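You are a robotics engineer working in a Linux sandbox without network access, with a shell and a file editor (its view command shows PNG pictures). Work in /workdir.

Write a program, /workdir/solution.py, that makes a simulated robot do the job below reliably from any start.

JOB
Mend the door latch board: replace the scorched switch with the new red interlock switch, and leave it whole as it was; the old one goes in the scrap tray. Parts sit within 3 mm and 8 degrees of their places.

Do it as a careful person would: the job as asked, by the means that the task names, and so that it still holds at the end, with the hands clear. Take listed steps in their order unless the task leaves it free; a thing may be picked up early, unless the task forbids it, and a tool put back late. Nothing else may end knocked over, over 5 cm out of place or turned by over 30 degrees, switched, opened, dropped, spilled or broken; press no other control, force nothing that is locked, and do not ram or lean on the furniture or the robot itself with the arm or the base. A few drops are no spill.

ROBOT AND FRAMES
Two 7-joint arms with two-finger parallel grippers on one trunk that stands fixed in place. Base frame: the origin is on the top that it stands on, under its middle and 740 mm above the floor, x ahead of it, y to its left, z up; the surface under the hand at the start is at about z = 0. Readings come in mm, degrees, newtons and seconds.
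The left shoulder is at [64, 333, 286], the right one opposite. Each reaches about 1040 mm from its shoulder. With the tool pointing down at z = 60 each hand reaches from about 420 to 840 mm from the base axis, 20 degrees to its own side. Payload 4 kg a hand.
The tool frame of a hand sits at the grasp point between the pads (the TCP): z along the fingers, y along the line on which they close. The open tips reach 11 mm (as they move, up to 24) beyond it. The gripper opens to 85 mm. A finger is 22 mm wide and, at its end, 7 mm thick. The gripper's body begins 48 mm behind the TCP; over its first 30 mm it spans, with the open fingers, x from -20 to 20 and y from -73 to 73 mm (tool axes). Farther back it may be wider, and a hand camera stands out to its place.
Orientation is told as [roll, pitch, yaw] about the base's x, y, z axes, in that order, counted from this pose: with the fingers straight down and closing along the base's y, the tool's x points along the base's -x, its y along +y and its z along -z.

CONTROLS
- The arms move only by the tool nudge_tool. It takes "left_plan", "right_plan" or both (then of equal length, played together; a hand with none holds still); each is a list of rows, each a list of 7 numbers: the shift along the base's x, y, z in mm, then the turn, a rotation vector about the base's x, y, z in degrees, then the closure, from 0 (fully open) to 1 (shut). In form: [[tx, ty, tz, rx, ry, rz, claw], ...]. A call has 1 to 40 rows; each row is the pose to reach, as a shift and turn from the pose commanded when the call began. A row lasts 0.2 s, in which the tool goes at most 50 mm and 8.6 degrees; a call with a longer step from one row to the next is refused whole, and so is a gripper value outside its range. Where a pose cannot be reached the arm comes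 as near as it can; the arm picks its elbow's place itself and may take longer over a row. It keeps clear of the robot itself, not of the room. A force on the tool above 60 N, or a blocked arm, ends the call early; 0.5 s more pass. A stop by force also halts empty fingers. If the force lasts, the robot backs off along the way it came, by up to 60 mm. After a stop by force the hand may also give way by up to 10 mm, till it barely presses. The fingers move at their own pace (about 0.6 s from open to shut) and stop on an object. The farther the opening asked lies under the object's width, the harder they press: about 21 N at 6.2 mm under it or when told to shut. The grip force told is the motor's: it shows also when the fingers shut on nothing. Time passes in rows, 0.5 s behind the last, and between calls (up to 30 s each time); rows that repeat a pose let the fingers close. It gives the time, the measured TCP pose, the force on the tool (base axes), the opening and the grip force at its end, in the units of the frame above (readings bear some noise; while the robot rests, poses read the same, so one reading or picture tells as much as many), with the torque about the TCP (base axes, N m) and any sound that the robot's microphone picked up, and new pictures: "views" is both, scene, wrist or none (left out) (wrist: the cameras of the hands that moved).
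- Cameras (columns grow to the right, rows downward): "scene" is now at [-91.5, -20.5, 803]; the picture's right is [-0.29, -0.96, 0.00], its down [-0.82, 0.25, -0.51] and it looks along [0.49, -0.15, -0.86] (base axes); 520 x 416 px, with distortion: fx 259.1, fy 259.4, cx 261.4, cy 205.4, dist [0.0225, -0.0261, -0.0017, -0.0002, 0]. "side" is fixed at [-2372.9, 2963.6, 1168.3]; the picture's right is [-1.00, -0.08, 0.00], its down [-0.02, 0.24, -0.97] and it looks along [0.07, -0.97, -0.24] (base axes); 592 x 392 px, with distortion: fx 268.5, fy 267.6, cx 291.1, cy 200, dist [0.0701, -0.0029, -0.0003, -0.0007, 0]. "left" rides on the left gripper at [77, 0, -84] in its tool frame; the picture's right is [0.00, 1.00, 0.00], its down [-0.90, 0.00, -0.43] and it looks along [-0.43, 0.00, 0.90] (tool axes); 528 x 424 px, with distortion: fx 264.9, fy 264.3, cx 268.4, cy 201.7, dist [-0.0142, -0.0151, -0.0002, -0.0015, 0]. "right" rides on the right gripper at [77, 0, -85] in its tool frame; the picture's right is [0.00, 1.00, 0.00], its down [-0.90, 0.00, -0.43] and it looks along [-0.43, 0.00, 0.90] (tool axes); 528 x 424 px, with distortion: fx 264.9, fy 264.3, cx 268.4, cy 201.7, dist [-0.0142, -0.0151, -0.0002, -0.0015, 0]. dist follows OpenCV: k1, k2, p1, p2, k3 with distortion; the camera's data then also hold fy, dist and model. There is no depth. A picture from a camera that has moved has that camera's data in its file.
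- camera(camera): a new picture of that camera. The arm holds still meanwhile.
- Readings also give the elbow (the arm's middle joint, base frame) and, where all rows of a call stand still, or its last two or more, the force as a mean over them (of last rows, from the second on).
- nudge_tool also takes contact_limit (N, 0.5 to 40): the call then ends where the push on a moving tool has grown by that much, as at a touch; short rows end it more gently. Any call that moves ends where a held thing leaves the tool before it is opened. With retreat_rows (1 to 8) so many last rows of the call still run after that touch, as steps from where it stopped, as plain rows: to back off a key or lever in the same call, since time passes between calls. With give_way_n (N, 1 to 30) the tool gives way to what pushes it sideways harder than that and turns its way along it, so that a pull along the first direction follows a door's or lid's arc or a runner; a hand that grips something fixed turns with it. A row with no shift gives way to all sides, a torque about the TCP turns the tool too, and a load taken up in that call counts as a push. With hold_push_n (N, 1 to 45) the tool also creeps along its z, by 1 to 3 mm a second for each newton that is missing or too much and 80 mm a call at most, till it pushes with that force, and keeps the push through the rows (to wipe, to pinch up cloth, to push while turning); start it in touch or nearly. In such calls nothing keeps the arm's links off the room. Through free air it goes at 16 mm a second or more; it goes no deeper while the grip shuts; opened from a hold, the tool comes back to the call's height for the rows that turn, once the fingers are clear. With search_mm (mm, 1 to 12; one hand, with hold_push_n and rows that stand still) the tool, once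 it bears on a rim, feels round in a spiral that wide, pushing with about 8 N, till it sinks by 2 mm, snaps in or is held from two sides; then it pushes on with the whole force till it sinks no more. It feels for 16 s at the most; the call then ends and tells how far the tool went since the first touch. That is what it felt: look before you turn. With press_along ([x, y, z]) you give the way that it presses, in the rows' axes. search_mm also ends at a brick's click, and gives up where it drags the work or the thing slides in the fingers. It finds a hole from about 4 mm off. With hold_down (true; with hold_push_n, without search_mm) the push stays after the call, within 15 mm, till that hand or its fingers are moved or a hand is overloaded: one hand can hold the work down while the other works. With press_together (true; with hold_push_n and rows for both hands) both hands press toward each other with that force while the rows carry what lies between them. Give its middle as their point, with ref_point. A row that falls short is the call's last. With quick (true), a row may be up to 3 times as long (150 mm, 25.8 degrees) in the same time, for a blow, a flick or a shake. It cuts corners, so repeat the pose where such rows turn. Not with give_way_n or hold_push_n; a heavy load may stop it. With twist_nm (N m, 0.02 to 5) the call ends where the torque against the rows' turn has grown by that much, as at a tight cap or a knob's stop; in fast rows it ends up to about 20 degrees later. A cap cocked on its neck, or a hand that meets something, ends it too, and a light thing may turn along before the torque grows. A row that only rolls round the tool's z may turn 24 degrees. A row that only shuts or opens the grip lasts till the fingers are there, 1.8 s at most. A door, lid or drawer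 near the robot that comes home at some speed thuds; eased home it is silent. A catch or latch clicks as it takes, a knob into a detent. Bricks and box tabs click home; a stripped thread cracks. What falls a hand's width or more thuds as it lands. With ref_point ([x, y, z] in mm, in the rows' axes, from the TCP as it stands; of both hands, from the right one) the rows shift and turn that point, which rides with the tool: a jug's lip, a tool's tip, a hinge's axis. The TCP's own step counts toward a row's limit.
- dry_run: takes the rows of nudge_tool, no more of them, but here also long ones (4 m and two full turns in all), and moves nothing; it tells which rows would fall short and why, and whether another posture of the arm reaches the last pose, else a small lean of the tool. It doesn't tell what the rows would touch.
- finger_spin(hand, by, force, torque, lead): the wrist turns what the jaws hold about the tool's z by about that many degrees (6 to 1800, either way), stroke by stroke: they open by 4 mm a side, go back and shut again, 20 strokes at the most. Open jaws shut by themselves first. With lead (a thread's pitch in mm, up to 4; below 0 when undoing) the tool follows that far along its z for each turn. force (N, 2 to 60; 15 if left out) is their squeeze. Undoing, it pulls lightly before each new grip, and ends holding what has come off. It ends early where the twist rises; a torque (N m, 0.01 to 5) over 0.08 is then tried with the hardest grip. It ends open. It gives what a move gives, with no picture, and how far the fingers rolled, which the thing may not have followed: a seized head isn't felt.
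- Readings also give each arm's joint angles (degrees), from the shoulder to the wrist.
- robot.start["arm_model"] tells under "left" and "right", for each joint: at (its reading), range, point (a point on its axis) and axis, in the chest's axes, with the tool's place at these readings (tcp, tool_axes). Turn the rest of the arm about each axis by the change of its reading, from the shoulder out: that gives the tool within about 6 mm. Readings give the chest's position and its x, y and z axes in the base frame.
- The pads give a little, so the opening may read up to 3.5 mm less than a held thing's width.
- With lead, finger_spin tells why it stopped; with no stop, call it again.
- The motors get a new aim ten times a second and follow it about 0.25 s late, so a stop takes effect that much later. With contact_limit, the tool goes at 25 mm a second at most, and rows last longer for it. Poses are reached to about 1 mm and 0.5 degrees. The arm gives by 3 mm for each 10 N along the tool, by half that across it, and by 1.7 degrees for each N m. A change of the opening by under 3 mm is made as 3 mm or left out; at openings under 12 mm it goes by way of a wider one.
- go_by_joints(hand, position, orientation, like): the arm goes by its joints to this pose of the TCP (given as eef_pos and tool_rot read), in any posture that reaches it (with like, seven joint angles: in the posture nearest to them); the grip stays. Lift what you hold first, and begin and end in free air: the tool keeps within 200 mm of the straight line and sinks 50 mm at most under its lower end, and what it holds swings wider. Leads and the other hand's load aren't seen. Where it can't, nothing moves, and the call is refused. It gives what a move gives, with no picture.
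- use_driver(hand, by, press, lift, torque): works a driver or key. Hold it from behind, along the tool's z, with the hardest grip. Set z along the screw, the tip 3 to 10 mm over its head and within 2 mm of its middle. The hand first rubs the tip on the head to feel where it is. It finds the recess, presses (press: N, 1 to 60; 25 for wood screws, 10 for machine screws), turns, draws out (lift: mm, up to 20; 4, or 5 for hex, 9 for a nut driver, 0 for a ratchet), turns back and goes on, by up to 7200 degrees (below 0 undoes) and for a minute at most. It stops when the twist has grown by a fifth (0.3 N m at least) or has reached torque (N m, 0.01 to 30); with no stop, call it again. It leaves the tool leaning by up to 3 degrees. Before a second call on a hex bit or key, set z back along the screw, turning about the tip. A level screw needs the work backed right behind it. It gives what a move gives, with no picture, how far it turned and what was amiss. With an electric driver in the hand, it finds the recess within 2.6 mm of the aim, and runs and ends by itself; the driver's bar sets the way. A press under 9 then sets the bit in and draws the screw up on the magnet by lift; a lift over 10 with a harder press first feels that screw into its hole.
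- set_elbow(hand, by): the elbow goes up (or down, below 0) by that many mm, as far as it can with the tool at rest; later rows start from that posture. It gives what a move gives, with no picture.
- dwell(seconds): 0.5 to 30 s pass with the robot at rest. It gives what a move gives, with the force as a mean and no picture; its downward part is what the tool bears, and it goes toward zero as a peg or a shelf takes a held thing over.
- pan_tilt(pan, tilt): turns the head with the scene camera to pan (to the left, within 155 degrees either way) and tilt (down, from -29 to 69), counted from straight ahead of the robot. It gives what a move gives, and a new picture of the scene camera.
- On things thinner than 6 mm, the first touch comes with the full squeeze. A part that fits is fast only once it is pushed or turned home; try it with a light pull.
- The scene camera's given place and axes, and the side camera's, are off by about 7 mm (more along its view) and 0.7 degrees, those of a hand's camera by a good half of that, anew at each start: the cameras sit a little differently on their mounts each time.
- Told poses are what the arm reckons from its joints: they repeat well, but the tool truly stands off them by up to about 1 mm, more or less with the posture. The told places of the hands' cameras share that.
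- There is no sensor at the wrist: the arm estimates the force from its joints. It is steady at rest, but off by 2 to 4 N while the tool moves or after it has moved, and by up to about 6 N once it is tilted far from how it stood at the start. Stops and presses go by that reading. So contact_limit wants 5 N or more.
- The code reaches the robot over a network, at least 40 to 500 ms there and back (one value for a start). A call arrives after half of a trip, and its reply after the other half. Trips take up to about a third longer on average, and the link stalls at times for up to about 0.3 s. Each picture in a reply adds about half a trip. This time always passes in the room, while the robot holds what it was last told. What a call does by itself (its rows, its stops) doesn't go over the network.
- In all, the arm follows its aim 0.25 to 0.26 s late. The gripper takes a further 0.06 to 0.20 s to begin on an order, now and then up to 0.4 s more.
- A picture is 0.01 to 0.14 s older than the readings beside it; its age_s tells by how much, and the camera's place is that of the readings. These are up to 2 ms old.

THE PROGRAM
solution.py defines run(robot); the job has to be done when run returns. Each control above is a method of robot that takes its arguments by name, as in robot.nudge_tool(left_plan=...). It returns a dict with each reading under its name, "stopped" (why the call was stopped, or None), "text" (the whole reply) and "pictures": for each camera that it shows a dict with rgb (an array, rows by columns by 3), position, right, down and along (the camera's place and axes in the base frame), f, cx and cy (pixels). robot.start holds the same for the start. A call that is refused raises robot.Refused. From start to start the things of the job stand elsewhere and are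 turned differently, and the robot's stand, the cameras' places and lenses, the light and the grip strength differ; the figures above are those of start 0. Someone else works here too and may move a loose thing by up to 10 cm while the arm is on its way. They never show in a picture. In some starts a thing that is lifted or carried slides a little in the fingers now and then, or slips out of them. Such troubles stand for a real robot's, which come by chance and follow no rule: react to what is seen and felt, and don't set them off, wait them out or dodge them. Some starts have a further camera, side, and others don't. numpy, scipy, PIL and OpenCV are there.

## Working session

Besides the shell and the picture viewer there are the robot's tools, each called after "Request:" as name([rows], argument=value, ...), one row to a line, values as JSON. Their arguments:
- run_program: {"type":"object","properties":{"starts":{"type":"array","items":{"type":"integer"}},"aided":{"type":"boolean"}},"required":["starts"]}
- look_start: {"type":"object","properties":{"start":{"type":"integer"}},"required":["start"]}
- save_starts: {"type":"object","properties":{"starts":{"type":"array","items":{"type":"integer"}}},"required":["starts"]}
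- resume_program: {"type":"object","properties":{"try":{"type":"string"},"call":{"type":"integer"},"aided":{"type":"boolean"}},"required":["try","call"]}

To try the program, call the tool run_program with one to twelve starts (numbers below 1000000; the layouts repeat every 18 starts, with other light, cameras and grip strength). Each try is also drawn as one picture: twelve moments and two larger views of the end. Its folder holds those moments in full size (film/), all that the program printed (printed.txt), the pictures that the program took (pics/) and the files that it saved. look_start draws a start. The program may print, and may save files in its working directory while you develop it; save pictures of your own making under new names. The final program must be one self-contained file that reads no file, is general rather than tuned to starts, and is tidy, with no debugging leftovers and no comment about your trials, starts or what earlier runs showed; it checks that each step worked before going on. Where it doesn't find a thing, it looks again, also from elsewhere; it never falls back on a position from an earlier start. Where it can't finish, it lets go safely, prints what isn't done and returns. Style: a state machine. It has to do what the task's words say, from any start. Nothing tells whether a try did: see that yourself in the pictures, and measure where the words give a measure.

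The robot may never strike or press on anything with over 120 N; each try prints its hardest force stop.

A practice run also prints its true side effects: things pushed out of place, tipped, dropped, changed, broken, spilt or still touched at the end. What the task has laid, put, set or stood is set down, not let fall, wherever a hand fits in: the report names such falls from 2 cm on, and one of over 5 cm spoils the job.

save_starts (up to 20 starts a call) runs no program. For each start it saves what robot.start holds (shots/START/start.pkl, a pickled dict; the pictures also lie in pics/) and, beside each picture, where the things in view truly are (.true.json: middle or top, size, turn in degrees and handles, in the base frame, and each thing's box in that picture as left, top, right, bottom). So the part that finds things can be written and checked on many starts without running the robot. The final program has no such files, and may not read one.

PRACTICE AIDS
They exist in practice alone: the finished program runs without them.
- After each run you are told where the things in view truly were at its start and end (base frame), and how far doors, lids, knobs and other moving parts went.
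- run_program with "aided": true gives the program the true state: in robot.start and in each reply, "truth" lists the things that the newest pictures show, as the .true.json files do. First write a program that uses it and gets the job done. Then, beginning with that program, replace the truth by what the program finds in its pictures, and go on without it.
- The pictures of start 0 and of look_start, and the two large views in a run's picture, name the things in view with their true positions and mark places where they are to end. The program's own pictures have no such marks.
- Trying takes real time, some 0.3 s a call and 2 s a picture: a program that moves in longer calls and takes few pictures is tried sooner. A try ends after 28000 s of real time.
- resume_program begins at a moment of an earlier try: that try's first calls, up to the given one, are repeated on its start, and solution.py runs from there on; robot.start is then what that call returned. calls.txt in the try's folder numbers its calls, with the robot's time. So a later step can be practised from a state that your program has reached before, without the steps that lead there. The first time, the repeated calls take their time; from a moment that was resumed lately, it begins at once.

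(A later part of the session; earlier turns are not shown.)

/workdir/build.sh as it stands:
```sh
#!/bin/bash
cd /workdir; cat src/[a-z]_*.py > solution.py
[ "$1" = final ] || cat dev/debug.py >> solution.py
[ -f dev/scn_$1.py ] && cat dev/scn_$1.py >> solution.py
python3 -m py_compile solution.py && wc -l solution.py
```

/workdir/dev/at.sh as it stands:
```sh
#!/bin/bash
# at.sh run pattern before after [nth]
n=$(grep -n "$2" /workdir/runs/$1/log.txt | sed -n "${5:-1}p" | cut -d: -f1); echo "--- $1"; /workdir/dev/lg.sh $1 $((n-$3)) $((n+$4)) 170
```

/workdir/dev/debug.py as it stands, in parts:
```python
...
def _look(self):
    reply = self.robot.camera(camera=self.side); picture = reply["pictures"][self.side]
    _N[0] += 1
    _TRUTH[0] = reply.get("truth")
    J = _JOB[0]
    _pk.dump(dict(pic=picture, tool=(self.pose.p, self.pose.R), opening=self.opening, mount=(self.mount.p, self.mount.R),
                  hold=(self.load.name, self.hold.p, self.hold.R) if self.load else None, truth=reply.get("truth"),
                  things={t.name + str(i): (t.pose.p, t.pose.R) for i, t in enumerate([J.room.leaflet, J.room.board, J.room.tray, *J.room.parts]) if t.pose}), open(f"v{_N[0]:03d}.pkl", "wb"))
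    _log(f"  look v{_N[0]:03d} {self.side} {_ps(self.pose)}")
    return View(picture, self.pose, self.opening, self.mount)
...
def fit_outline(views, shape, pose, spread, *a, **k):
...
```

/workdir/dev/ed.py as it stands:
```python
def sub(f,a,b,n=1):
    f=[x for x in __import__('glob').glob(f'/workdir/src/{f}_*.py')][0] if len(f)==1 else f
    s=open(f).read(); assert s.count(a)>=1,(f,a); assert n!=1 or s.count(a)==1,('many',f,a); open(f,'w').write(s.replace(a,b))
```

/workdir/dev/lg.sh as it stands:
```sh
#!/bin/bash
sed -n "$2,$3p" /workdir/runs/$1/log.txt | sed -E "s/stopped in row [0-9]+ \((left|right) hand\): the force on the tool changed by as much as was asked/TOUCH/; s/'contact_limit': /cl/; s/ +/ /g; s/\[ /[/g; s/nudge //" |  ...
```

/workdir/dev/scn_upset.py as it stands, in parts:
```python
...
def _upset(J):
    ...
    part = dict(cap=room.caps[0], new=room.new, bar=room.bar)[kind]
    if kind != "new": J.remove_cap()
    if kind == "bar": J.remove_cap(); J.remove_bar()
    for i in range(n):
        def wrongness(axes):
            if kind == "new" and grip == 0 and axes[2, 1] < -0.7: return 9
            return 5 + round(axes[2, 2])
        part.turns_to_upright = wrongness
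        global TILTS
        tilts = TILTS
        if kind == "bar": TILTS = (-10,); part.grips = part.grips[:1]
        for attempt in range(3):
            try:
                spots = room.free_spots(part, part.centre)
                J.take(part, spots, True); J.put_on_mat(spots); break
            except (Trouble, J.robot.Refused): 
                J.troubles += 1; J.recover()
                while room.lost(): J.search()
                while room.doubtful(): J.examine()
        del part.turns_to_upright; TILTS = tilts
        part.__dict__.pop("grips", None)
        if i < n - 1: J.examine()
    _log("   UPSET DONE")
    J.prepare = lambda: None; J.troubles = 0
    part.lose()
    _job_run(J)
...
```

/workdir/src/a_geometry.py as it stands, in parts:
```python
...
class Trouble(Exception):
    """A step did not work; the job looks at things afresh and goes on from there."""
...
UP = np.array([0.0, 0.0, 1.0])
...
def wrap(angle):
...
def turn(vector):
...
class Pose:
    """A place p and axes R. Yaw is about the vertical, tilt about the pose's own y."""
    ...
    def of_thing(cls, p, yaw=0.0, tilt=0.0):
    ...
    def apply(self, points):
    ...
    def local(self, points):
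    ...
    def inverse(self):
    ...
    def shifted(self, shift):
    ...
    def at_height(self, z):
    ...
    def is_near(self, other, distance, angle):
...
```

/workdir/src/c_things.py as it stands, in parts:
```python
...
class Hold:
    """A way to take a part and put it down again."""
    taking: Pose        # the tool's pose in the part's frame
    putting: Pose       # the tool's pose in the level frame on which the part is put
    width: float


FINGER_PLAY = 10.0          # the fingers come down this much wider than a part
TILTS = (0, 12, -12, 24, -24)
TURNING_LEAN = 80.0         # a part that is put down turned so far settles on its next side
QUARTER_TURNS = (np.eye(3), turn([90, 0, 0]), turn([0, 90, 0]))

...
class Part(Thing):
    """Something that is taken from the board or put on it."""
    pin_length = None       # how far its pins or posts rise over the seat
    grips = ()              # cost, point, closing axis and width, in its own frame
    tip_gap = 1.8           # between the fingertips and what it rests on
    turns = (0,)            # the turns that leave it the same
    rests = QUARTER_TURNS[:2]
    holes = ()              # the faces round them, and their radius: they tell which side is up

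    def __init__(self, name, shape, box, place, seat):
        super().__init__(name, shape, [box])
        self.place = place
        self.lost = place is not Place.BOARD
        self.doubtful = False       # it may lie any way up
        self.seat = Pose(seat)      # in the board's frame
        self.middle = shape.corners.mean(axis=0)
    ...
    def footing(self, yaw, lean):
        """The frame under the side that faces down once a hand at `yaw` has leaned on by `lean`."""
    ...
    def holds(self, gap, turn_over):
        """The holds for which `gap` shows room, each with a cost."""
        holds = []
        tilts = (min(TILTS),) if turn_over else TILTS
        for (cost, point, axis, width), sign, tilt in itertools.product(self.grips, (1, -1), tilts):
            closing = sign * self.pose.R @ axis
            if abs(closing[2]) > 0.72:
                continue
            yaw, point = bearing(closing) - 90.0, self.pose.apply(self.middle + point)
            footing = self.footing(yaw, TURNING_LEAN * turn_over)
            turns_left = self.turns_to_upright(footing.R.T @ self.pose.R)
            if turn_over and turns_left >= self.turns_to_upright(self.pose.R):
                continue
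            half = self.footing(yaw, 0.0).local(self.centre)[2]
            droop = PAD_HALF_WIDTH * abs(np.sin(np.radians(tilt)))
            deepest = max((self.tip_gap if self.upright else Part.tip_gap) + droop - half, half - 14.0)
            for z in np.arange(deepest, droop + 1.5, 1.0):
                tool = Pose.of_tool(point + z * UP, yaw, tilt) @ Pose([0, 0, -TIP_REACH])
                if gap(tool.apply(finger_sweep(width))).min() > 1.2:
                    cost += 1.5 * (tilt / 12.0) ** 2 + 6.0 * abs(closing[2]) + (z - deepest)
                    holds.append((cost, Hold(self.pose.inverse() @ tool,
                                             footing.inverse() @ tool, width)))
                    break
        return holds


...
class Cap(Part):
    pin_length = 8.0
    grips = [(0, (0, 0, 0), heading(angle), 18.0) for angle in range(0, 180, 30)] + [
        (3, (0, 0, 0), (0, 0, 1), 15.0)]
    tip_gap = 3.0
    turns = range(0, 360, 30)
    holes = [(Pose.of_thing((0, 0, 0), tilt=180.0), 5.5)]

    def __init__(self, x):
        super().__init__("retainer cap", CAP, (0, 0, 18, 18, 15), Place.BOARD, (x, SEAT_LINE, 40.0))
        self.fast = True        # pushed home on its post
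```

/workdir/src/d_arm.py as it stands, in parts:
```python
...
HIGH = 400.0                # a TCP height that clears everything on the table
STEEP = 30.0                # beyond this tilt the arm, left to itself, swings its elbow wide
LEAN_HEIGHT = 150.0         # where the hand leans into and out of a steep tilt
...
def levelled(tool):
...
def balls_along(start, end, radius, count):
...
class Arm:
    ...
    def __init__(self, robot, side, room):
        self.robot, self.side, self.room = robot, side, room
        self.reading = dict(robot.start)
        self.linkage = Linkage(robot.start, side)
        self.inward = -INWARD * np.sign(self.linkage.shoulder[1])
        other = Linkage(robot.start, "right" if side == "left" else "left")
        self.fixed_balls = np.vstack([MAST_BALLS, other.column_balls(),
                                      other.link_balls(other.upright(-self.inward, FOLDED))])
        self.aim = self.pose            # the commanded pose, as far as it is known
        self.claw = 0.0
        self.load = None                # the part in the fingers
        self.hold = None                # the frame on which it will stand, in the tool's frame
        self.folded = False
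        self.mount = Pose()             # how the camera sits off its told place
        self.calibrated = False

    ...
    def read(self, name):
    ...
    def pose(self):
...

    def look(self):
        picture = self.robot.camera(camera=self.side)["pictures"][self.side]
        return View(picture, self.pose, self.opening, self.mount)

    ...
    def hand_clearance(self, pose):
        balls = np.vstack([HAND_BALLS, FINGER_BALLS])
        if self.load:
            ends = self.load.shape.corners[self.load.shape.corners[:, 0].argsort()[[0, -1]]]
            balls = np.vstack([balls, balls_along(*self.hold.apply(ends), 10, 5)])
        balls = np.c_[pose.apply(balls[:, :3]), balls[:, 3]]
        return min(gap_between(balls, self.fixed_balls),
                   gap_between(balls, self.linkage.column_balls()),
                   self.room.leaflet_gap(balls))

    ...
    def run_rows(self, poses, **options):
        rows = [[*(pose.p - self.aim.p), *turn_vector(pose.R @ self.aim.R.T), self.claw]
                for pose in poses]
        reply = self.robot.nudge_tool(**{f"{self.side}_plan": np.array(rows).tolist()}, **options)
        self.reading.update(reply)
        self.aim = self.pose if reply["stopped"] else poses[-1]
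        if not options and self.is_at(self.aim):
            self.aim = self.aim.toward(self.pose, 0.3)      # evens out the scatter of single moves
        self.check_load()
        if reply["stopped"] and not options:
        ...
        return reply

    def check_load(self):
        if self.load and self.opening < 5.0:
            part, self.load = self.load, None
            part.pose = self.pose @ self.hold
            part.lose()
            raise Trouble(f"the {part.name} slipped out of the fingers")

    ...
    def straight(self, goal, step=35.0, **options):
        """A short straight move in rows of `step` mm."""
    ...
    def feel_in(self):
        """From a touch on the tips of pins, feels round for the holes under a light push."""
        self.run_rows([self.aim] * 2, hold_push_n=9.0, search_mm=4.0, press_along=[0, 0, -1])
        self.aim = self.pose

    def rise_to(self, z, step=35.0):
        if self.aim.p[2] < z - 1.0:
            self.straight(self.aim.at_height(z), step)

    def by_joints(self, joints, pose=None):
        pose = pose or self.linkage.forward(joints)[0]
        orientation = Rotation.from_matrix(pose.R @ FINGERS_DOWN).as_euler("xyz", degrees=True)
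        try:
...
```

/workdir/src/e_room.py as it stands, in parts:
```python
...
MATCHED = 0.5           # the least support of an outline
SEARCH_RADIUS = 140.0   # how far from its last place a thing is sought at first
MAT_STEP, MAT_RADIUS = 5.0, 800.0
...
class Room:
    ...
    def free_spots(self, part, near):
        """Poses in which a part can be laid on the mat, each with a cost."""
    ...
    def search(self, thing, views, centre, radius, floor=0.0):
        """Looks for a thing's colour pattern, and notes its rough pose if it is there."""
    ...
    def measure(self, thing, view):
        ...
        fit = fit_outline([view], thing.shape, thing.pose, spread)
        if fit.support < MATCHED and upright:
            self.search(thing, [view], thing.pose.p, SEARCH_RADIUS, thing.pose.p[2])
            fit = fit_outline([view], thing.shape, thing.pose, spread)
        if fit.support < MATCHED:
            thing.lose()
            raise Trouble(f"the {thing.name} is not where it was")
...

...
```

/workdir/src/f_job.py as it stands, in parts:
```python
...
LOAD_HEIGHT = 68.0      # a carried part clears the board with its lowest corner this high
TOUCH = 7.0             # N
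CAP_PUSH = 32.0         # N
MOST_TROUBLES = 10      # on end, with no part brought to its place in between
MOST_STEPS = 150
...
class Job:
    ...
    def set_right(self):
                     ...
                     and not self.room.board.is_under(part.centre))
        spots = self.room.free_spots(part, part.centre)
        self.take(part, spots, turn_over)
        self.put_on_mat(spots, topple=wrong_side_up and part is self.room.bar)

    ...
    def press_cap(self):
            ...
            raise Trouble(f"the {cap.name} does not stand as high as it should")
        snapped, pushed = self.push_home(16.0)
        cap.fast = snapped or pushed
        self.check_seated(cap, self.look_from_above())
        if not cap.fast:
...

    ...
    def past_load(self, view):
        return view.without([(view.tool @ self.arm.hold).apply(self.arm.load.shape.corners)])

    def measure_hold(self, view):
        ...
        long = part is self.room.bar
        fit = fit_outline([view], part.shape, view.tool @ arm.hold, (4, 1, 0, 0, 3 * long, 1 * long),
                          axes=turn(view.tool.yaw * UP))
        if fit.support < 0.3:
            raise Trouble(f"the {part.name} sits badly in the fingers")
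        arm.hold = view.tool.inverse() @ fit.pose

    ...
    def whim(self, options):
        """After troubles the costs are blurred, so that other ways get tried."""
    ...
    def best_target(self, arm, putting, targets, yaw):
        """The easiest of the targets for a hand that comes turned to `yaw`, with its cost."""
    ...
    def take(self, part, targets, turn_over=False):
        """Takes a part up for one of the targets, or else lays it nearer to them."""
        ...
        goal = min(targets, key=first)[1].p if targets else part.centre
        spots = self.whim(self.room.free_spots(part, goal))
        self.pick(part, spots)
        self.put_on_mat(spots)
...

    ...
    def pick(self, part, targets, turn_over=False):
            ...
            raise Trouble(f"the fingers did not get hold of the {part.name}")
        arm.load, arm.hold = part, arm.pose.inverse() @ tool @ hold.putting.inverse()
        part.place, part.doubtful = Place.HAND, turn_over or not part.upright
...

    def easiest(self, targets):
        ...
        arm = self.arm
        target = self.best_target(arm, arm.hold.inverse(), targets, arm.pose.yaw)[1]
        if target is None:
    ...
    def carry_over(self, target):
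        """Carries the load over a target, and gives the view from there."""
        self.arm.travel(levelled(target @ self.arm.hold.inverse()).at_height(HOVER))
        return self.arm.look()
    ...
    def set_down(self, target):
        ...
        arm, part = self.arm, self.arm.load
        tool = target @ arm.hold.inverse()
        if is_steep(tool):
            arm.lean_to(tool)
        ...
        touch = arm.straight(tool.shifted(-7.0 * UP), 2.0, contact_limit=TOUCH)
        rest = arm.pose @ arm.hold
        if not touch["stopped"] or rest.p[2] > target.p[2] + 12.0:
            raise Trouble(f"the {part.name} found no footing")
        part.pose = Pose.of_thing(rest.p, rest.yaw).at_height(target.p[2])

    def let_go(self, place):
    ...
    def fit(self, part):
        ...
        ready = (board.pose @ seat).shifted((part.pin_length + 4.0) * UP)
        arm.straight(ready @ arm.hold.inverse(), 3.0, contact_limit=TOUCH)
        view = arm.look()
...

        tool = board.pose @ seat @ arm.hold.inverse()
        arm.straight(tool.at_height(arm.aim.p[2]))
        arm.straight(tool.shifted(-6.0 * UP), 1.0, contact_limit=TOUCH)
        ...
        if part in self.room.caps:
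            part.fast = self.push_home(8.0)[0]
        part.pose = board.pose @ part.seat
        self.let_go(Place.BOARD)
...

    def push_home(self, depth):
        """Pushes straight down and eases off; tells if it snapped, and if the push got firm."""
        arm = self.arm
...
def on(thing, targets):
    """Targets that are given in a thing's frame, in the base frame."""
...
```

Request:
run_program(starts=[7,3,4,15,12], aided=true)

```text
start 7: the program ran to its end; ended at 1077 s after 467 calls; force stops 0; side effects: none; picture: runs/021_start7/film.png
truly, at the start (base frame, mm): latch board middle [365.0, -272.0, 24.0], turned -56.0 degrees; grey monitor switch middle [347.0, -237.0, 24.0], turned -56.0 degrees; red interlock switch middle [180.0, -230.0, 5.0], turned -8.0 degrees; blue sensing switch middle [392.0, -303.0, 24.0], turned -56.0 degrees; keeper bar middle [365.0, -272.0, 34.0], turned -56.0 degrees; retainer cap middle [327.0, -216.0, 47.0], turned -56.0 degrees; retainer cap middle [404.0, -328.0, 47.0], turned -56.0 degrees; scorched switch middle [369.0, -270.0, 24.0], turned -56.0 degrees; scrap top [511.0, -387.0, 4.0], turned -45.0 degrees; leaflet middle [481.0, -50.0, 133.0], turned -57.0 degrees; scrap tray middle [511.0, -387.0, 12.0], turned -45.0 degrees
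truly, at the end (base frame, mm): latch board middle [365.0, -272.0, 24.0], turned -56.0 degrees; grey monitor switch middle [347.0, -237.0, 24.0], turned -56.0 degrees; red interlock switch middle [370.0, -270.0, 24.0], turned -55.0 degrees; blue sensing switch middle [392.0, -303.0, 24.0], turned -56.0 degrees; keeper bar middle [365.0, -272.0, 34.0], turned -56.0 degrees; retainer cap middle [327.0, -216.0, 47.0], turned 65.0 degrees; scorched switch middle [519.0, -384.0, 9.0], turned -45.0 degrees; scrap top [511.0, -387.0, 4.0], turned -45.0 degrees; leaflet middle [481.0, -50.0, 133.0], turned -57.0 degrees; scrap tray middle [511.0, -387.0, 12.0], turned -45.0 degrees
SET_RIGHT: the retainer cap slipped out of the fingers
SET_RIGHT: the retainer cap slipped out of the fingers
SET_RIGHT: the retainer cap had to be laid elsewhere first
SET_RIGHT: the retainer cap had to be laid elsewhere first
PRESS_CAP: the retainer cap was not pushed hard enough
PRESS_CAP: the retainer cap was not pushed hard enough
PRESS_CAP: the retainer cap was not pushed hard enough
PRESS_CAP: the retainer cap was not pushed hard enough
PRESS_CAP: the retainer cap was not pushed hard enough
PRESS_CAP: the retainer cap was not pushed hard enough
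PRESS_CAP: the retainer cap was not pushed hard enough
PRESS_CAP: the retainer cap was not pushed hard enough
PRESS_CAP: the retainer cap was not pushed hard enough
PRESS_CAP: the retainer cap was not pushed hard enough
Not done: the retainer cap is not on the board; a retainer cap is not pushed home

start 3: the program ran to its end; ended at 1162 s after 567 calls; force stops 0; side effects: none; picture: runs/021_start3/film.png
truly, at the start (base frame, mm): latch board middle [301.0, -131.0, 24.0], turned -41.0 degrees; grey monitor switch middle [274.0, -103.0, 24.0], turned -41.0 degrees; blue sensing switch middle [335.0, -155.0, 24.0], turned -41.0 degrees; keeper bar middle [301.0, -131.0, 34.0], turned -41.0 degrees; retainer cap middle [352.0, -176.0, 47.0], turned -41.0 degrees; scorched switch middle [305.0, -129.0, 24.0], turned -41.0 degrees; scrap top [440.0, -317.0, 4.0], turned -45.0 degrees; leaflet middle [490.0, -5.0, 133.0], turned -53.0 degrees; scrap tray middle [440.0, -317.0, 12.0], turned -45.0 degrees
truly, at the end (base frame, mm): latch board middle [301.0, -131.0, 24.0], turned -41.0 degrees; grey monitor switch middle [274.0, -103.0, 24.0], turned -41.0 degrees; red interlock switch middle [305.0, -129.0, 24.0], turned -41.0 degrees; blue sensing switch middle [335.0, -155.0, 24.0], turned -41.0 degrees; keeper bar middle [301.0, -131.0, 34.0], turned -41.0 degrees; retainer cap middle [249.0, -87.0, 47.0], turned 166.0 degrees; retainer cap middle [352.0, -176.0, 47.0], turned -38.0 degrees; scrap top [440.0, -317.0, 4.0], turned -45.0 degrees; leaflet middle [490.0, -5.0, 133.0], turned -53.0 degrees; scrap tray middle [440.0, -317.0, 12.0], turned -45.0 degrees
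SET_RIGHT: the retainer cap had to be laid elsewhere first
SET_RIGHT: the retainer cap had to be laid elsewhere first
SET_RIGHT: the retainer cap slipped out of the fingers
SET_RIGHT: the retainer cap had to be laid elsewhere first
FIT_SWITCH: the red interlock switch slipped out of the fingers
FIT_SWITCH: the hand is not over the red interlock switch
The latch board is mended.

start 4: the program ran to its end; ended at 872 s after 463 calls; force stops 0; side effects: none; picture: runs/021_start4/film.png
truly, at the start (base frame, mm): latch board middle [305.0, -338.0, 24.0], turned 7.0 degrees; grey monitor switch middle [266.0, -338.0, 24.0], turned 7.0 degrees; red interlock switch middle [371.0, -205.0, 5.0], turned 54.0 degrees; blue sensing switch middle [346.0, -329.0, 24.0], turned 7.0 degrees; keeper bar middle [305.0, -338.0, 34.0], turned 7.0 degrees; retainer cap middle [373.0, -330.0, 47.0], turned 7.0 degrees; scorched switch middle [306.0, -333.0, 24.0], turned 7.0 degrees; scrap top [511.0, -387.0, 4.0], turned -45.0 degrees; leaflet middle [529.0, -47.0, 133.0], turned -45.0 degrees; scrap tray middle [511.0, -387.0, 12.0], turned -45.0 degrees
truly, at the end (base frame, mm): latch board middle [305.0, -338.0, 24.0], turned 7.0 degrees; grey monitor switch middle [266.0, -338.0, 24.0], turned 7.0 degrees; red interlock switch middle [306.0, -333.0, 24.0], turned 8.0 degrees; blue sensing switch middle [345.0, -329.0, 24.0], turned 7.0 degrees; keeper bar middle [305.0, -337.0, 34.0], turned 7.0 degrees; retainer cap middle [237.0, -345.0, 47.0], turned 7.0 degrees; retainer cap middle [373.0, -330.0, 47.0], turned 8.0 degrees; scorched switch middle [508.0, -380.0, 9.0], turned 15.0 degrees; scrap top [511.0, -387.0, 4.0], turned -45.0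 degrees; scrap tray middle [511.0, -387.0, 12.0], turned -45.0 degrees; leaflet middle [529.0, -47.0, 133.0], turned -45.0 degrees
SET_RIGHT: the red interlock switch had to be laid elsewhere first
FIT_BAR: the keeper bar is not where it was
The latch board is mended.

start 15: the program crashed; ended at 217 s after 107 calls; force stops 0; side effects: lb keeper is still touched; picture: runs/021_start15/film.png
truly, at the start (base frame, mm): latch board middle [227.0, -3.0, 24.0], turned -83.0 degrees; grey monitor switch middle [227.0, 36.0, 24.0], turned -83.0 degrees; red interlock switch middle [201.0, 232.0, 5.0], turned -25.0 degrees; blue sensing switch middle [236.0, -43.0, 24.0], turned -83.0 degrees; keeper bar middle [227.0, -3.0, 34.0], turned -83.0 degrees; retainer cap middle [220.0, 65.0, 47.0], turned -83.0 degrees; retainer cap middle [235.0, -70.0, 47.0], turned -83.0 degrees; scorched switch middle [232.0, -3.0, 24.0], turned -83.0 degrees; scrap top [237.0, -185.0, 4.0], turned -90.0 degrees; leaflet middle [486.0, -3.0, 133.0], turned -89.0 degrees; scrap tray middle [237.0, -185.0, 12.0], turned -90.0 degrees
truly, at the end (base frame, mm): latch board middle [227.0, -3.0, 24.0], turned -83.0 degrees; grey monitor switch middle [227.0, 36.0, 24.0], turned -83.0 degrees; blue sensing switch middle [236.0, -43.0, 24.0], turned -83.0 degrees; keeper bar middle [205.0, -363.0, 77.0], turned -120.0 degrees; retainer cap middle [316.0, 64.0, 8.0], turned -88.0 degrees; retainer cap middle [136.0, -70.0, 8.0], turned -90.0 degrees; scorched switch middle [232.0, -3.0, 24.0], turned -83.0 degrees; scrap top [237.0, -185.0, 4.0], turned -90.0 degrees; scrap tray middle [237.0, -185.0, 12.0], turned -90.0 degrees
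Traceback (most recent call last):
  File "solution.py", line 1824, in _upset
    J.take(part, spots, True); J.put_on_mat(spots); break
                               ~~~~~~~~~~~~^^^^^^^
  File "solution.py", line 1640, in put_on_mat
    raise Trouble(f"the place meant for the {part.name} is not free")
<run_path>.Trouble: the place meant for the keeper bar is not free

During handling of the above exception, another exception occurred:

Traceback (most recent call last):
  File "solution.py", line 1796, in run
    _run(_Robot(robot))
    ~~~~^^^^^^^^^^^^^^^
  File "solution.py", line 1717, in run
    Job(robot).run()
    ~~~~~~~~~~~~~~^^
  File "solution.py", line 1826, in _upset
    J.troubles += 1; J.recover()
                     ~~~~~~~~~^^
  File "solution.py", line 1733, in g
    r = f(s, *a, **k)
  File "solution.py", line 1408, in recover
    self.put_on_mat(self.room.free_spots(arm.load, arm.pose.p))
    ~~~~~~~~~~~~~~~^^^^^^^^^^^^^^^^^^^^^^^^^^^^^^^^^^^^^^^^^^^^
  File "solution.py", line 1640, in put_on_mat
    raise Trouble(f"the place meant for the {part.name} is not free")
<run_path>.Trouble: the place meant for the keeper bar is not free

start 12: the program ran to its end; ended at 517 s after 230 calls; force stops 0; side effects: none; picture: runs/021_start12/film.png
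truly, at the start (base frame, mm): latch board middle [185.0, 98.0, 24.0], turned -131.0 degrees; red interlock switch middle [230.0, -58.0, 5.0], turned -152.0 degrees; leaflet middle [497.0, 130.0, 133.0], turned -87.0 degrees; scrap tray middle [237.0, -185.0, 12.0], turned -90.0 degrees
truly, at the end (base frame, mm): latch board middle [185.0, 98.0, 24.0], turned -131.0 degrees; grey monitor switch middle [214.0, 124.0, 24.0], turned -131.0 degrees; red interlock switch middle [188.0, 94.0, 24.0], turned -131.0 degrees; blue sensing switch middle [161.0, 64.0, 24.0], turned -131.0 degrees; keeper bar middle [186.0, 98.0, 34.0], turned -131.0 degrees; retainer cap middle [230.0, 149.0, 47.0], turned -131.0 degrees; retainer cap middle [140.0, 47.0, 47.0], turned -130.0 degrees; leaflet middle [497.0, 130.0, 133.0], turned -87.0 degrees; scrap tray middle [237.0, -185.0, 12.0], turned -90.0 degrees
SET_RIGHT: the red interlock switch slipped out of the fingers
The latch board is mended.
```

```bash
cd /workdir && dev/at.sh 021_start7 "slipped" 9 0 1; dev/at.sh 021_start7 "slipped" 9 0 2;  dev/at.sh 021_start3 "slipped" 9 0 1; dev/at.sh 021_start12 "slipped" 9 0 1; dev/at.sh 021_start7 "== press_cap" 12 16 1; grep -h "go_by.*REF" runs/021*/log.txt | wc -l; grep -c blocked runs/021*/log.txt
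```

```text
--- 021_start7
 fit CAP [207.15 -342.78 8.92] y-11.3 t38.7 d=[-0.23 -0.36 0. ] dy=0.09 sup=0.99
 #75 l n=7 d=[-0.3 -0.1 -20.1] {cl7.0} -> [222.4 -334.3 28.4] [0. -24. -151.3] F=[-1.5 0.2 1.2] o=27.6 el=455 
 #76 l n=4 d=[0. 0. 0.] -> [222.5 -334.3 29.1] [0. -23.9 -151.3] F=[-2.2 0.9 0.8] o=17.7 el=455 
 #77 l n=4 d=[0. 0. 6.] {cl35.0} -> [222.8 -334.2 34.7] [0. -23.9 -151.3] F=[-1.3 -0.1 0.1] o=17.7 el=458 
 #78 l n=7 d=[0. 0. 65.3] -> [223. -334. 100.7] [0. -23.9 -151.3] F=[-2.6 1.4 0.9] o=17.7 el=489 
 #79 l n=20 d=[-4.3 121.6 -0.1] -> [218.2 -212.1 99.6] [-0.1 -0.2 65.6] F=[0.1 0.9 -0.1] o=17.7 el=579 
 #80 l n=9 d=[-85.4 14.1 0. ] -> [132.7 -198.3 100.1] [0. -0.1 0. ] F=[-0.2 -1.2 0.5] o=17.7 el=589 
 look v024 left [132.7 -198.3 100.1] y0.0 t-0.1
 #82 l n=5 d=[0. 0. 50.] -> [132.5 -198.2 139.9] [0. -0.1 0.1] F=[-1. -0.2 -0.5] o=0.0 el=604 stopped in row 5 (left hand): the held thing left the tool; the commanded po
!! the retainer cap slipped out of the fingers
--- 021_start7
 fit CAP [115.34 -199.82 15. ] y42.2 t-0.0 d=[-1.32 0. 0. ] dy=-1.00 sup=0.96
 #100 l n=2 d=[-1.4 -0.2 -51.6] -> [124.6 -198.7 48. ] [-0.2 -23.7 -167.7] F=[-0.7 1.4 0.7] o=28.3 el=544 
 look v031 left [124.6 -198.7 48. ] y-167.8 t-23.7
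 fit CAP [114.61 -200.16 15. ] y41.6 t-0.0 d=[-0.74 -0.35 0. ] dy=-0.53 sup=1.00
 #102 l n=7 d=[-0.6 -0.1 -19.8] {cl7.0} -> [123.7 -198.1 28.3] [0.1 -24.1 -168.3] F=[-2.2 0.1 0.2] o=28.3 el=532 
 #103 l n=4 d=[0. 0. 0.] -> [124.4 -198.7 28.6] [0.1 -24.1 -168.3] F=[-0.8 1.4 -0.3] o=17.9 el=531 
 #104 l n=3 d=[0. 0. 6.] {cl35.0} -> [124.2 -198.4 34.7] [0.1 -24.1 -168.3] F=[-1.5 0.1 -1.1] o=17.9 el=535 
 #105 l n=7 d=[0. 0. 65.4] -> [124. -198.2 100.4] [0.2 -24. -168.3] F=[-2.6 0.2 0.8] o=17.9 el=571 
 #106 l n=20 d=[-3.5 22.3 -0.1] -> [185.2 -167.6 100. ] [0.2 -3. 118.2] F=[-0.6 -1.4 0. ] o=0.0 el=580 stopped in row 11 (left hand): the held thing left the tool; the co
!! the retainer cap slipped out of the fingers
--- 021_start3
 look v074 right [697.2 -321.5 100.2] y0.6 t-23.9
 fit CAP [714.92 -321.19 8.92] y1.6 t87.5 d=[0.25 0.4 0. ] dy=1.72 sup=0.89
 #259 r n=2 d=[0.3 -0.3 -51.6] -> [697.8 -321.8 48.7] [-0.1 -23.9 2.4] F=[0.7 1. 0.3] o=27.6 el=551 
 look v075 right [697.8 -321.8 48.7] y2.4 t-23.9
 fit CAP [713.87 -321.51 8.92] y-0.4 t87.5 d=[-1.05 -0.32 0. ] dy=-1.94 sup=0.84
 #261 r n=7 d=[-1.2 0.2 -20. ] {cl7.0} -> [696.8 -321.7 28.5] [-0.1 -23.9 0.4] F=[-0.3 0.8 1.6] o=27.6 el=544 
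 #262 r n=4 d=[0. 0. 0.] -> [696.7 -321.6 28.3] [-0.1 -23.9 0.4] F=[-0.2 1. 1.5] o=17.6 el=544 
 #263 r n=4 d=[0. 0. 6.] {cl35.0} -> [696.8 -321.5 34.5] [-0.1 -23.9 0.4] F=[0.5 1. 0.5] o=17.6 el=547 
 #264 r n=7 d=[0. 0. 65.5] -> [696.6 -321.3 76.9] [-0.1 -23.9 0.3] F=[1. 0.7 -0.3] o=0.0 el=565 stopped in row 5 (right hand): the held thing left the tool; the commanded
!! the retainer cap slipped out of the fingers
--- 021_start12
 #62 r n=2 d=[0.9 0.4 -39.1] -> [327.6 161.2 60.1] [0.4 -23.9 59.2] F=[0.6 -0.5 0.6] o=26.1 el=603 
 look v019 right [327.6 161.2 60.1] y59.4 t-23.9
 fit SWITCH [335.08 174.44 13.99] y53.7 t-69.4 d=[-0.25 -0.23 0. ] dy=0.96 sup=0.97
 #64 r n=7 d=[0. -0.2 -19.7] {cl7.0} -> [327.8 161.4 41.2] [-0.1 -24.3 60.5] F=[1.3 -0.2 0. ] o=26.1 el=596 
 #65 r n=4 d=[0. 0. 0.] -> [327.3 161.2 40.9] [-0.1 -24.3 60.6] F=[1.4 -0.3 0.6] o=15.9 el=596 
 #66 r n=4 d=[0. 0. 6.] {cl35.0} -> [327.6 161.2 47.4] [-0.1 -24.3 60.5] F=[0.5 0.2 -0.2] o=15.9 el=599 
 #67 r n=7 d=[0. 0. 62.1] -> [327.3 160.8 109.5] [-0.1 -24.2 60.5] F=[-0.5 -0.3 -1.3] o=15.9 el=621 
 #68 r n=20 d=[-4.8 85.3 -7.5] -> [322.9 247. 101.4] [-0.1 -5. -83.9] F=[0.3 0.3 0.2] o=15.9 el=506 
 #69 r n=5 d=[-3. 21.4 -1.7] -> [320.4 261.1 99.9] [0.3 -1.8 -107.4] F=[-1.2 -1.4 -0.4] o=0.0 el=509 stopped in row 4 (right hand): the held thing left the tool; the comm
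!! the red interlock switch slipped out of the fingers
--- 021_start7
 fit CAP [325.67 -215.7 52.01] y-55.6 t0.1 d=[-0.55 -0.91 0. ] dy=0.00 sup=0.75
 fit BOARD [361.19 -274.44 0. ] y-55.5 t-0.0 d=[0.18 -0.37 0. ] dy=-0.04 sup=0.95
 #349 l n=1 d=[0.8 0.6 0. ] -> [328.4 -220.9 81.6] [-0.1 -12. 94.5] F=[0.4 -0.4 -2.2] o=17.9 el=468 
 #350 l n=19 d=[-0.2 0. -18.2] {cl7.0} -> [327.3 -219.9 73.8] [-0.1 -12.1 94.5] F=[-0.6 1.8 -1.5] o=17.9 el=466 TOUCH; the commanded pose now lies on the row's line, as f
 #351 l n=2 d=[0. 0. 0.] {'hold_push_n': 9.0, 'search_mm': 4.0} -> [327.4 -219.7 68.1] [0.3 -12. 94.3] F=[-1.3 -1.4 0.1] o=17.7 el=464 stopped in row 2 (left hand): it sa
 #352 l n=17 d=[0. 0. -8.] {cl32.0} -> [327.4 -220. 67.9] [0.4 -12. 94.3] F=[-3. 2.6 13.1] o=17.7 el=463 
 #353 l n=1 d=[0. 0. 7.8] {cl40.0} -> [327.4 -220. 67.8] [0.3 -12. 94.3] F=[-1. -1.9 1.1] o=17.7 el=464 
 #354 l n=4 d=[0. 0. 0.] -> [327.4 -219.9 67.8] [0.2 -12. 94.3] F=[-0.7 -2.4 0.2] o=29.9 el=464 
 #355 l n=4 d=[0. 0. 32.1] -> [327.5 -219.4 100.5] [0.2 -11.9 94.3] F=[-1. 0.2 -2.5] o=29.9 el=478 
 look v099 left [327.5 -219.4 100.5] y94.3 t-11.9
 fit BOARD [361.24 -273.99 0. ] y-55.5 t-0.0 d=[0.06 0.45 0. ] dy=0.00 sup=0.94
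 fit CAP [326.32 -215.03 40. ] y-55.5 t-0.0 d=[-0.16 0.35 0. ] dy=0.00 sup=0.79
== press_cap t=821.9 cpu=248
 #357 l n=2 d=[-1. 4.3 -0.2] -> [325.8 -215.5 99.9] [0. -0.2 94.3] F=[1.3 -1.8 -2.8] o=29.9 el=533 
 #358 l n=4 d=[0. 0. 0.] -> [326.3 -215.3 99.7] [0.2 -0.2 94.4] F=[1.2 -2.2 -2.1] o=27.3 el=533 
 look v100 left [326.3 -215.3 99.7] y94.4 t-0.2
 fit BOARD [361.1 -274.31 0. ] y-55.5 t-0.0 d=[-0.15 -0.32 0. ] dy=0.03 sup=0.94
 #360 l n=4 d=[0. 0. 0.] -> [326.3 -215.3 99.7] [0.2 -0.2 94.4] F=[1.2 -2.1 -2.1] o=0.0 el=533 
 #361 l n=3 d=[0. -0.4 -8.4] {cl7.0} -> [326.3 -215.7 91.7] [0.2 -0.2 94.4] F=[-0.7 -0.7 -1.9] o=0.0 el=529 
 #362 l n=19 d=[0. 0. -18.] {cl7.0} -> [325.9 -215.7 78.6] [0.2 -0.2 94.3] F=[-0.3 -0.3 0.4] o=0.0 el=524 TOUCH; the commanded pose now lies on the row's line, as far alo
 #363 l n=33 d=[0. 0. -16.] {cl32.0} -> [327. -217.1 78.2] [-0.2 0.1 94.4] F=[-4.7 6.2 24.4] o=0.0 el=524 
 #364 l n=1 d=[0. 0. 15.6] {cl40.0} -> [326.4 -215.6 78.6] [0. -0.1 94.4] F=[-0.8 0.6 1.8] o=0.0 el=525 
 #365 l n=3 d=[0. 0. 21.8] -> [326.2 -216.3 100.3] [0. 0. 94.4] F=[1.1 0. -1.1] o=0.0 el=534 
 look v101 left [326.2 -216.3 100.3] y94.4 t0.0
 fit BOARD [361.33 -274.21 0. ] y-55.6 t-0.0 d=[0.24 0.1 0. ] dy=-0.04 sup=0.95
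 fit CAP [326.02 -215.26 40. ] y-55.6 t-0.0 d=[-0.56 0.34 0. ] dy=0.00 sup=0.73
!! the retainer cap was not pushed hard enough
== recover t=844.3 cpu=249
 #367 l n=4 d=[0. 0. 0.] -> [326.6 -216. 99.7] [0. -0.1 94.4] F=[2. 0. -2.3] o=20.0 el=533 
1
runs/021_start12/log.txt:0
runs/021_start15/log.txt:0
runs/021_start3/log.txt:0
runs/021_start4/log.txt:0
runs/021_start7/log.txt:0
```

```bash
cd /workdir && grep "#351" runs/021_start7/log.txt | cut -c150-600; dev/at.sh 021_start4 "bar is not where" 9 12; python3 - <<'EOF'
exec(open('dev/ed.py').read())
sub('c','''    putting: Pose       # the tool's pose in the level frame on which the part is put
    width: float
''','''    putting: Pose       # the tool's pose in the level frame on which the part is put
    width: float

    def moved(self, change):
        return Hold(self.taking @ change, self.putting @ change, self.width)
''')
sub('c','''TURNING_LEAN = 80.0         # a part that is put down turned so far settles on its next side
''','''TURNING_TILT = 56.0         # a part that is let go at this tilt settles on its next side
''')
sub('c','''    rests = QUARTER_TURNS[:2]
''','''    rests = QUARTER_TURNS[:2]       # the sides on which it can lie
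    turning_tilts = (-24,)          # at which it is taken to be turned over, the best first
''')
sub('c','tilts = (min(TILTS),) if turn_over else TILTS','tilts = self.turning_tilts if turn_over else TILTS')
sub('c','self.footing(yaw, TURNING_LEAN * turn_over)','self.footing(yaw, (TURNING_TILT - tilt) * turn_over)')
sub('c','1.5 * (tilt / 12.0) ** 2 +','1.5 * ((tilt - tilts[0]) / 12.0) ** 2 +')
sub('c','''    turns = range(0, 360, 30)
''','''    turns = range(0, 360, 30)
    turning_tilts = (-18, -24, -10, 0)
''')
sub('d','''        self.hold = None                # the frame on which it will stand, in the tool's frame
''','''        self.hold = None
''')
sub('d','''    def look(self):''','''    def load_pose(self, tool):
        return tool @ self.hold.taking.inverse()

    def look(self):''')
sub('d','balls_along(*self.hold.apply(ends), 10, 5)','balls_along(*self.hold.taking.local(ends), 10, 5)')
sub('d','part.pose = self.pose @ self.hold\n','part.pose = self.load_pose(self.pose)\n')
sub('d','''        self.run_rows([self.aim] * 2, hold_push_n=9.0, search_mm=4.0, press_along=[0, 0, -1])
        self.aim = self.pose
''','''        self.run_rows([self.aim] * 2, hold_push_n=9.0, search_mm=4.0, press_along=[0, 0, -1])
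        self.aim = self.pose

    def push_down(self, depth):
        """Pushes down by `depth`, or till the push is firm, and eases off; tells if it was firm."""
        start = self.aim
        reply = self.straight(start.shifted(-depth * UP), 0.5, contact_limit=FIRM)
        self.straight(start.at_height(self.pose.p[2]), contact_limit=40.0)
        return bool(reply["stopped"])
''')
sub('d','''        self.reading.update(reply)
        self.aim = self.pose if''','''        self.reading.update(reply)
        self.heard_snap |= "snap" in reply["text"]
        self.aim = self.pose if''')
sub('d','''        self.folded = False
        self.mount''','''        self.heard_snap = False
        self.folded = False
        self.mount''')
sub('d','''STEEP = 30.0 ''','''TOUCH, FIRM = 7.0, 24.0     # N
STEEP = 30.0 ''')
sub('f','''TOUCH = 7.0             # N
CAP_PUSH = 32.0         # N
''','')
sub('f','''        snapped, pushed = self.push_home(16.0)
        cap.fast = snapped or pushed
''','''        cap.fast = arm.push_down(25.0)
''')
sub('f','''        tool = board.pose @ seat @ arm.hold.inverse()
''','''        tool = board.pose @ seat @ arm.hold.putting
        arm.heard_snap = False
''')
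sub('f','''            part.fast = self.push_home(8.0)[0]
''','''            part.fast = arm.push_down(8.0) or arm.heard_snap
''')
s=open('src/f_job.py').read()
a=s.index('\n    def push_home('); b=s.index('\n\ndef on(')
open('src/f_job.py','w').write(s[:a]+s[b:])
sub('f','ready @ arm.hold.inverse()','ready @ arm.hold.putting')
sub('f','[(view.tool @ self.arm.hold).apply(self.arm.load.shape.corners)]','[self.arm.load_pose(view.tool).apply(self.arm.load.shape.corners)]')
sub('f','''        fit = fit_outline([view], part.shape, view.tool @ arm.hold, (4, 1, 0, 0, 3 * long, 1 * long),
                          axes=turn(view.tool.yaw * UP))''','''        expected = arm.load_pose(view.tool)
        fit = fit_outline([view], part.shape, expected, (4, 1, 0, 0, 3 * long, 1 * long),
                          axes=turn(view.tool.yaw * UP))''')
sub('f','arm.hold = view.tool.inverse() @ fit.pose','arm.hold = arm.hold.moved(view.tool.inverse() @ expected @ fit.pose.inverse() @ view.tool)')
sub('f','arm.load, arm.hold = part, arm.pose.inverse() @ tool @ hold.putting.inverse()','arm.load, arm.hold = part, hold.moved(tool.inverse() @ arm.pose)')
sub('f','self.best_target(arm, arm.hold.inverse(), targets','self.best_target(arm, arm.hold.putting, targets')
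sub('f','levelled(target @ self.arm.hold.inverse())','levelled(target @ self.arm.hold.putting)')
sub('f','''        tool = target @ arm.hold.inverse()
''','''        tool = target @ arm.hold.putting
''')
sub('f','''        rest = arm.pose @ arm.hold
        if not touch["stopped"] or rest.p[2] > target.p[2] + 12.0:
            raise Trouble(f"the {part.name} found no footing")
        part.pose = Pose.of_thing(rest.p, rest.yaw).at_height(target.p[2])
''','''        if not touch["stopped"] or arm.pose.p[2] > tool.p[2] + 12.0:
            raise Trouble(f"the {part.name} found no footing")
        part.pose = arm.load_pose(tool).shifted((arm.pose.p - tool.p) * [1, 1, 0])
''')
sub('f','''        spots = self.whim(self.room.free_spots(part, goal))
''','''        spots = [(cost + abs(wrap(spot.yaw - 100.0 * self.troubles)) / 90.0, spot)
                 for cost, spot in self.room.free_spots(part, goal)]
''')
sub('f','''        spots = self.room.free_spots(part, part.centre)
        self.take(part, spots, turn_over)''','''        spots = self.room.free_spots(part, self.room.board.pose.p)
        self.take(part, spots, turn_over)''')
sub('/workdir/dev/debug.py','self.hold.p, self.hold.R','self.hold.taking.inverse().p, self.hold.taking.inverse().R')
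sub('/workdir/dev/scn_upset.py','''        global TILTS
        tilts = TILTS
        if kind == "bar": TILTS = (-10,); part.grips = part.grips[:1]
''','''        if kind == "bar": part.turning_tilts = (-12,); part.grips = part.grips[:1]
''')
sub('/workdir/dev/scn_upset.py','; TILTS = tilts','')
EOF
grep -n "spot\b" src/f_job.py | head; ./build.sh upset
```

```text
 stopped in row 2 (left hand): it sank and bears again, or is held from two sides; the commanded pose is now the measured one ['heard: snap']
--- 021_start4
 #367 r n=16 d=[-95.2 177.3 0.1] -> [208.6 -154.3 100. ] [0.2 -12. -150.5] F=[0.2 -0.2 -0.4] o=27.9 el=681 
 #368 r n=4 d=[0. 0. 0.] -> [208.8 -154. 100. ] [0.2 -12. -150.5] F=[0.2 -0.2 -0.6] o=25.3 el=681 
 look v104 right [208.8 -154. 100. ] y-150.5 t-12.0
 fit BAR [204.66 -156.59 0. ] y30.4 t-0.0 d=[-0.21 -0.3 0. ] dy=0.64 sup=0.88
 #370 r n=2 d=[0.1 -0.1 -52. ] -> [208.9 -154.5 48.3] [-0.2 -12.4 -149.9] F=[-1.7 0.1 -0.6] o=25.3 el=652 
 look v105 right [208.9 -154.5 48.3] y-149.9 t-12.4
 fit BAR [205.05 -156.22 0. ] y30.2 t-0.0 d=[0.39 0.37 0. ] dy=-0.14 sup=0.47
 spot ['BAR'] 0.58 [206.66 -156.59 0. ] y33.0 t-0.0
 fit BAR [205.05 -156.22 0. ] y30.2 t-0.0 d=[-1.62 0.36 0. ] dy=-2.79 sup=0.47
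!! the keeper bar is not where it was
== recover t=706.2 cpu=49
 #372 r n=4 d=[0. 0. 0.] -> [209.3 -154.2 48. ] [-0.2 -12.2 -149.9] F=[-1.9 0. -0.6] o=29.3 el=652 
 #373 r n=6 d=[0. 0. 52.] -> [209.2 -154.2 99.9] [-0.2 -12.1 -149.9] F=[-1. -2.4 -2.5] o=29.3 el=681 
== search t=710.2 cpu=49
 #374 r n=16 d=[25.2 30.3 130. ] -> [233.7 -123.9 230.6] [0. 0. 94.8] F=[-3.6 -0.5 -1.9] o=29.3 el=707 
 look v106 right [233.7 -123.9 230.6] y94.8 t0.0
 spot ['BAR'] 0.99 [204.66 -154.59 0. ] y30.0 t-0.0
== examine t=714.0 cpu=50
 #376 r n=4 d=[0. 0. 0.] -> [234. -123.9 230.3] [0. 0. 94.9] F=[-3.6 -0.6 -1.9] o=85.1 el=707 
 #377 r n=4 d=[1.9 -42.7 -148.2] -> [235.7 -167.1 81.7] [0. 0.4 95.4] F=[-1.1 -0.8 1.1] o=85.1 el=686 
 look v107 right [235.7 -167.1 81.7] y95.4 t0.4
 #379 r n=13 d=[40.6 49.2 0.1] -> [277.1 -117.6 82.2] [0.1 0. -174.4] F=[-2.2 -1.7 -1.4] o=85.1 el=671 
333:            score, pose = spot([view], SCORCHED, room.tray.pose.p, 60.0, TRAY_FLOOR, room.tray.is_under)
394:        spots = [(cost + abs(wrap(spot.yaw - 100.0 * self.troubles)) / 90.0, spot)
395:                 for cost, spot in self.room.free_spots(part, goal)]
1843 solution.py
```

```bash
cd /workdir && python3 - <<'EOF'
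exec(open('dev/ed.py').read())
sub('f','''        expected = arm.load_pose(view.tool)
        fit = fit_outline([view], part.shape, expected, (4, 1, 0, 0, 3 * long, 1 * long),
                          axes=turn(view.tool.yaw * UP))''','''        fit = fit_outline([view], part.shape, arm.load_pose(view.tool),
                          (4, 1, 0, 0, 3 * long, 1 * long), axes=turn(view.tool.yaw * UP))''')
sub('f','arm.hold = arm.hold.moved(view.tool.inverse() @ expected @ fit.pose.inverse() @ view.tool)','''tool = fit.pose.inverse() @ view.tool
        arm.hold = Hold(tool, tool, arm.hold.width)''')
sub('e','''        if fit.support < MATCHED and upright:
            self.search(thing, [view], thing.pose.p, SEARCH_RADIUS, thing.pose.p[2])
            fit = fit_outline([view], thing.shape, thing.pose, spread)
        if fit.support < MATCHED:
''','''        found = fit.support > (STILL_THERE if fit.pose.is_near(thing.pose, 1.5, 1.5) else MATCHED)
        if not found and upright:
            self.search(thing, [view], thing.pose.p, SEARCH_RADIUS, thing.pose.p[2])
            fit = fit_outline([view], thing.shape, thing.pose, spread)
            found = fit.support > MATCHED
        if not found:
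''')
sub('e','''SEARCH_RADIUS = ''','''STILL_THERE = 0.38      # the same, for an outline that lies just where it was expected
SEARCH_RADIUS = ''')
EOF
./build.sh upset
```

```text
1846 solution.py
```

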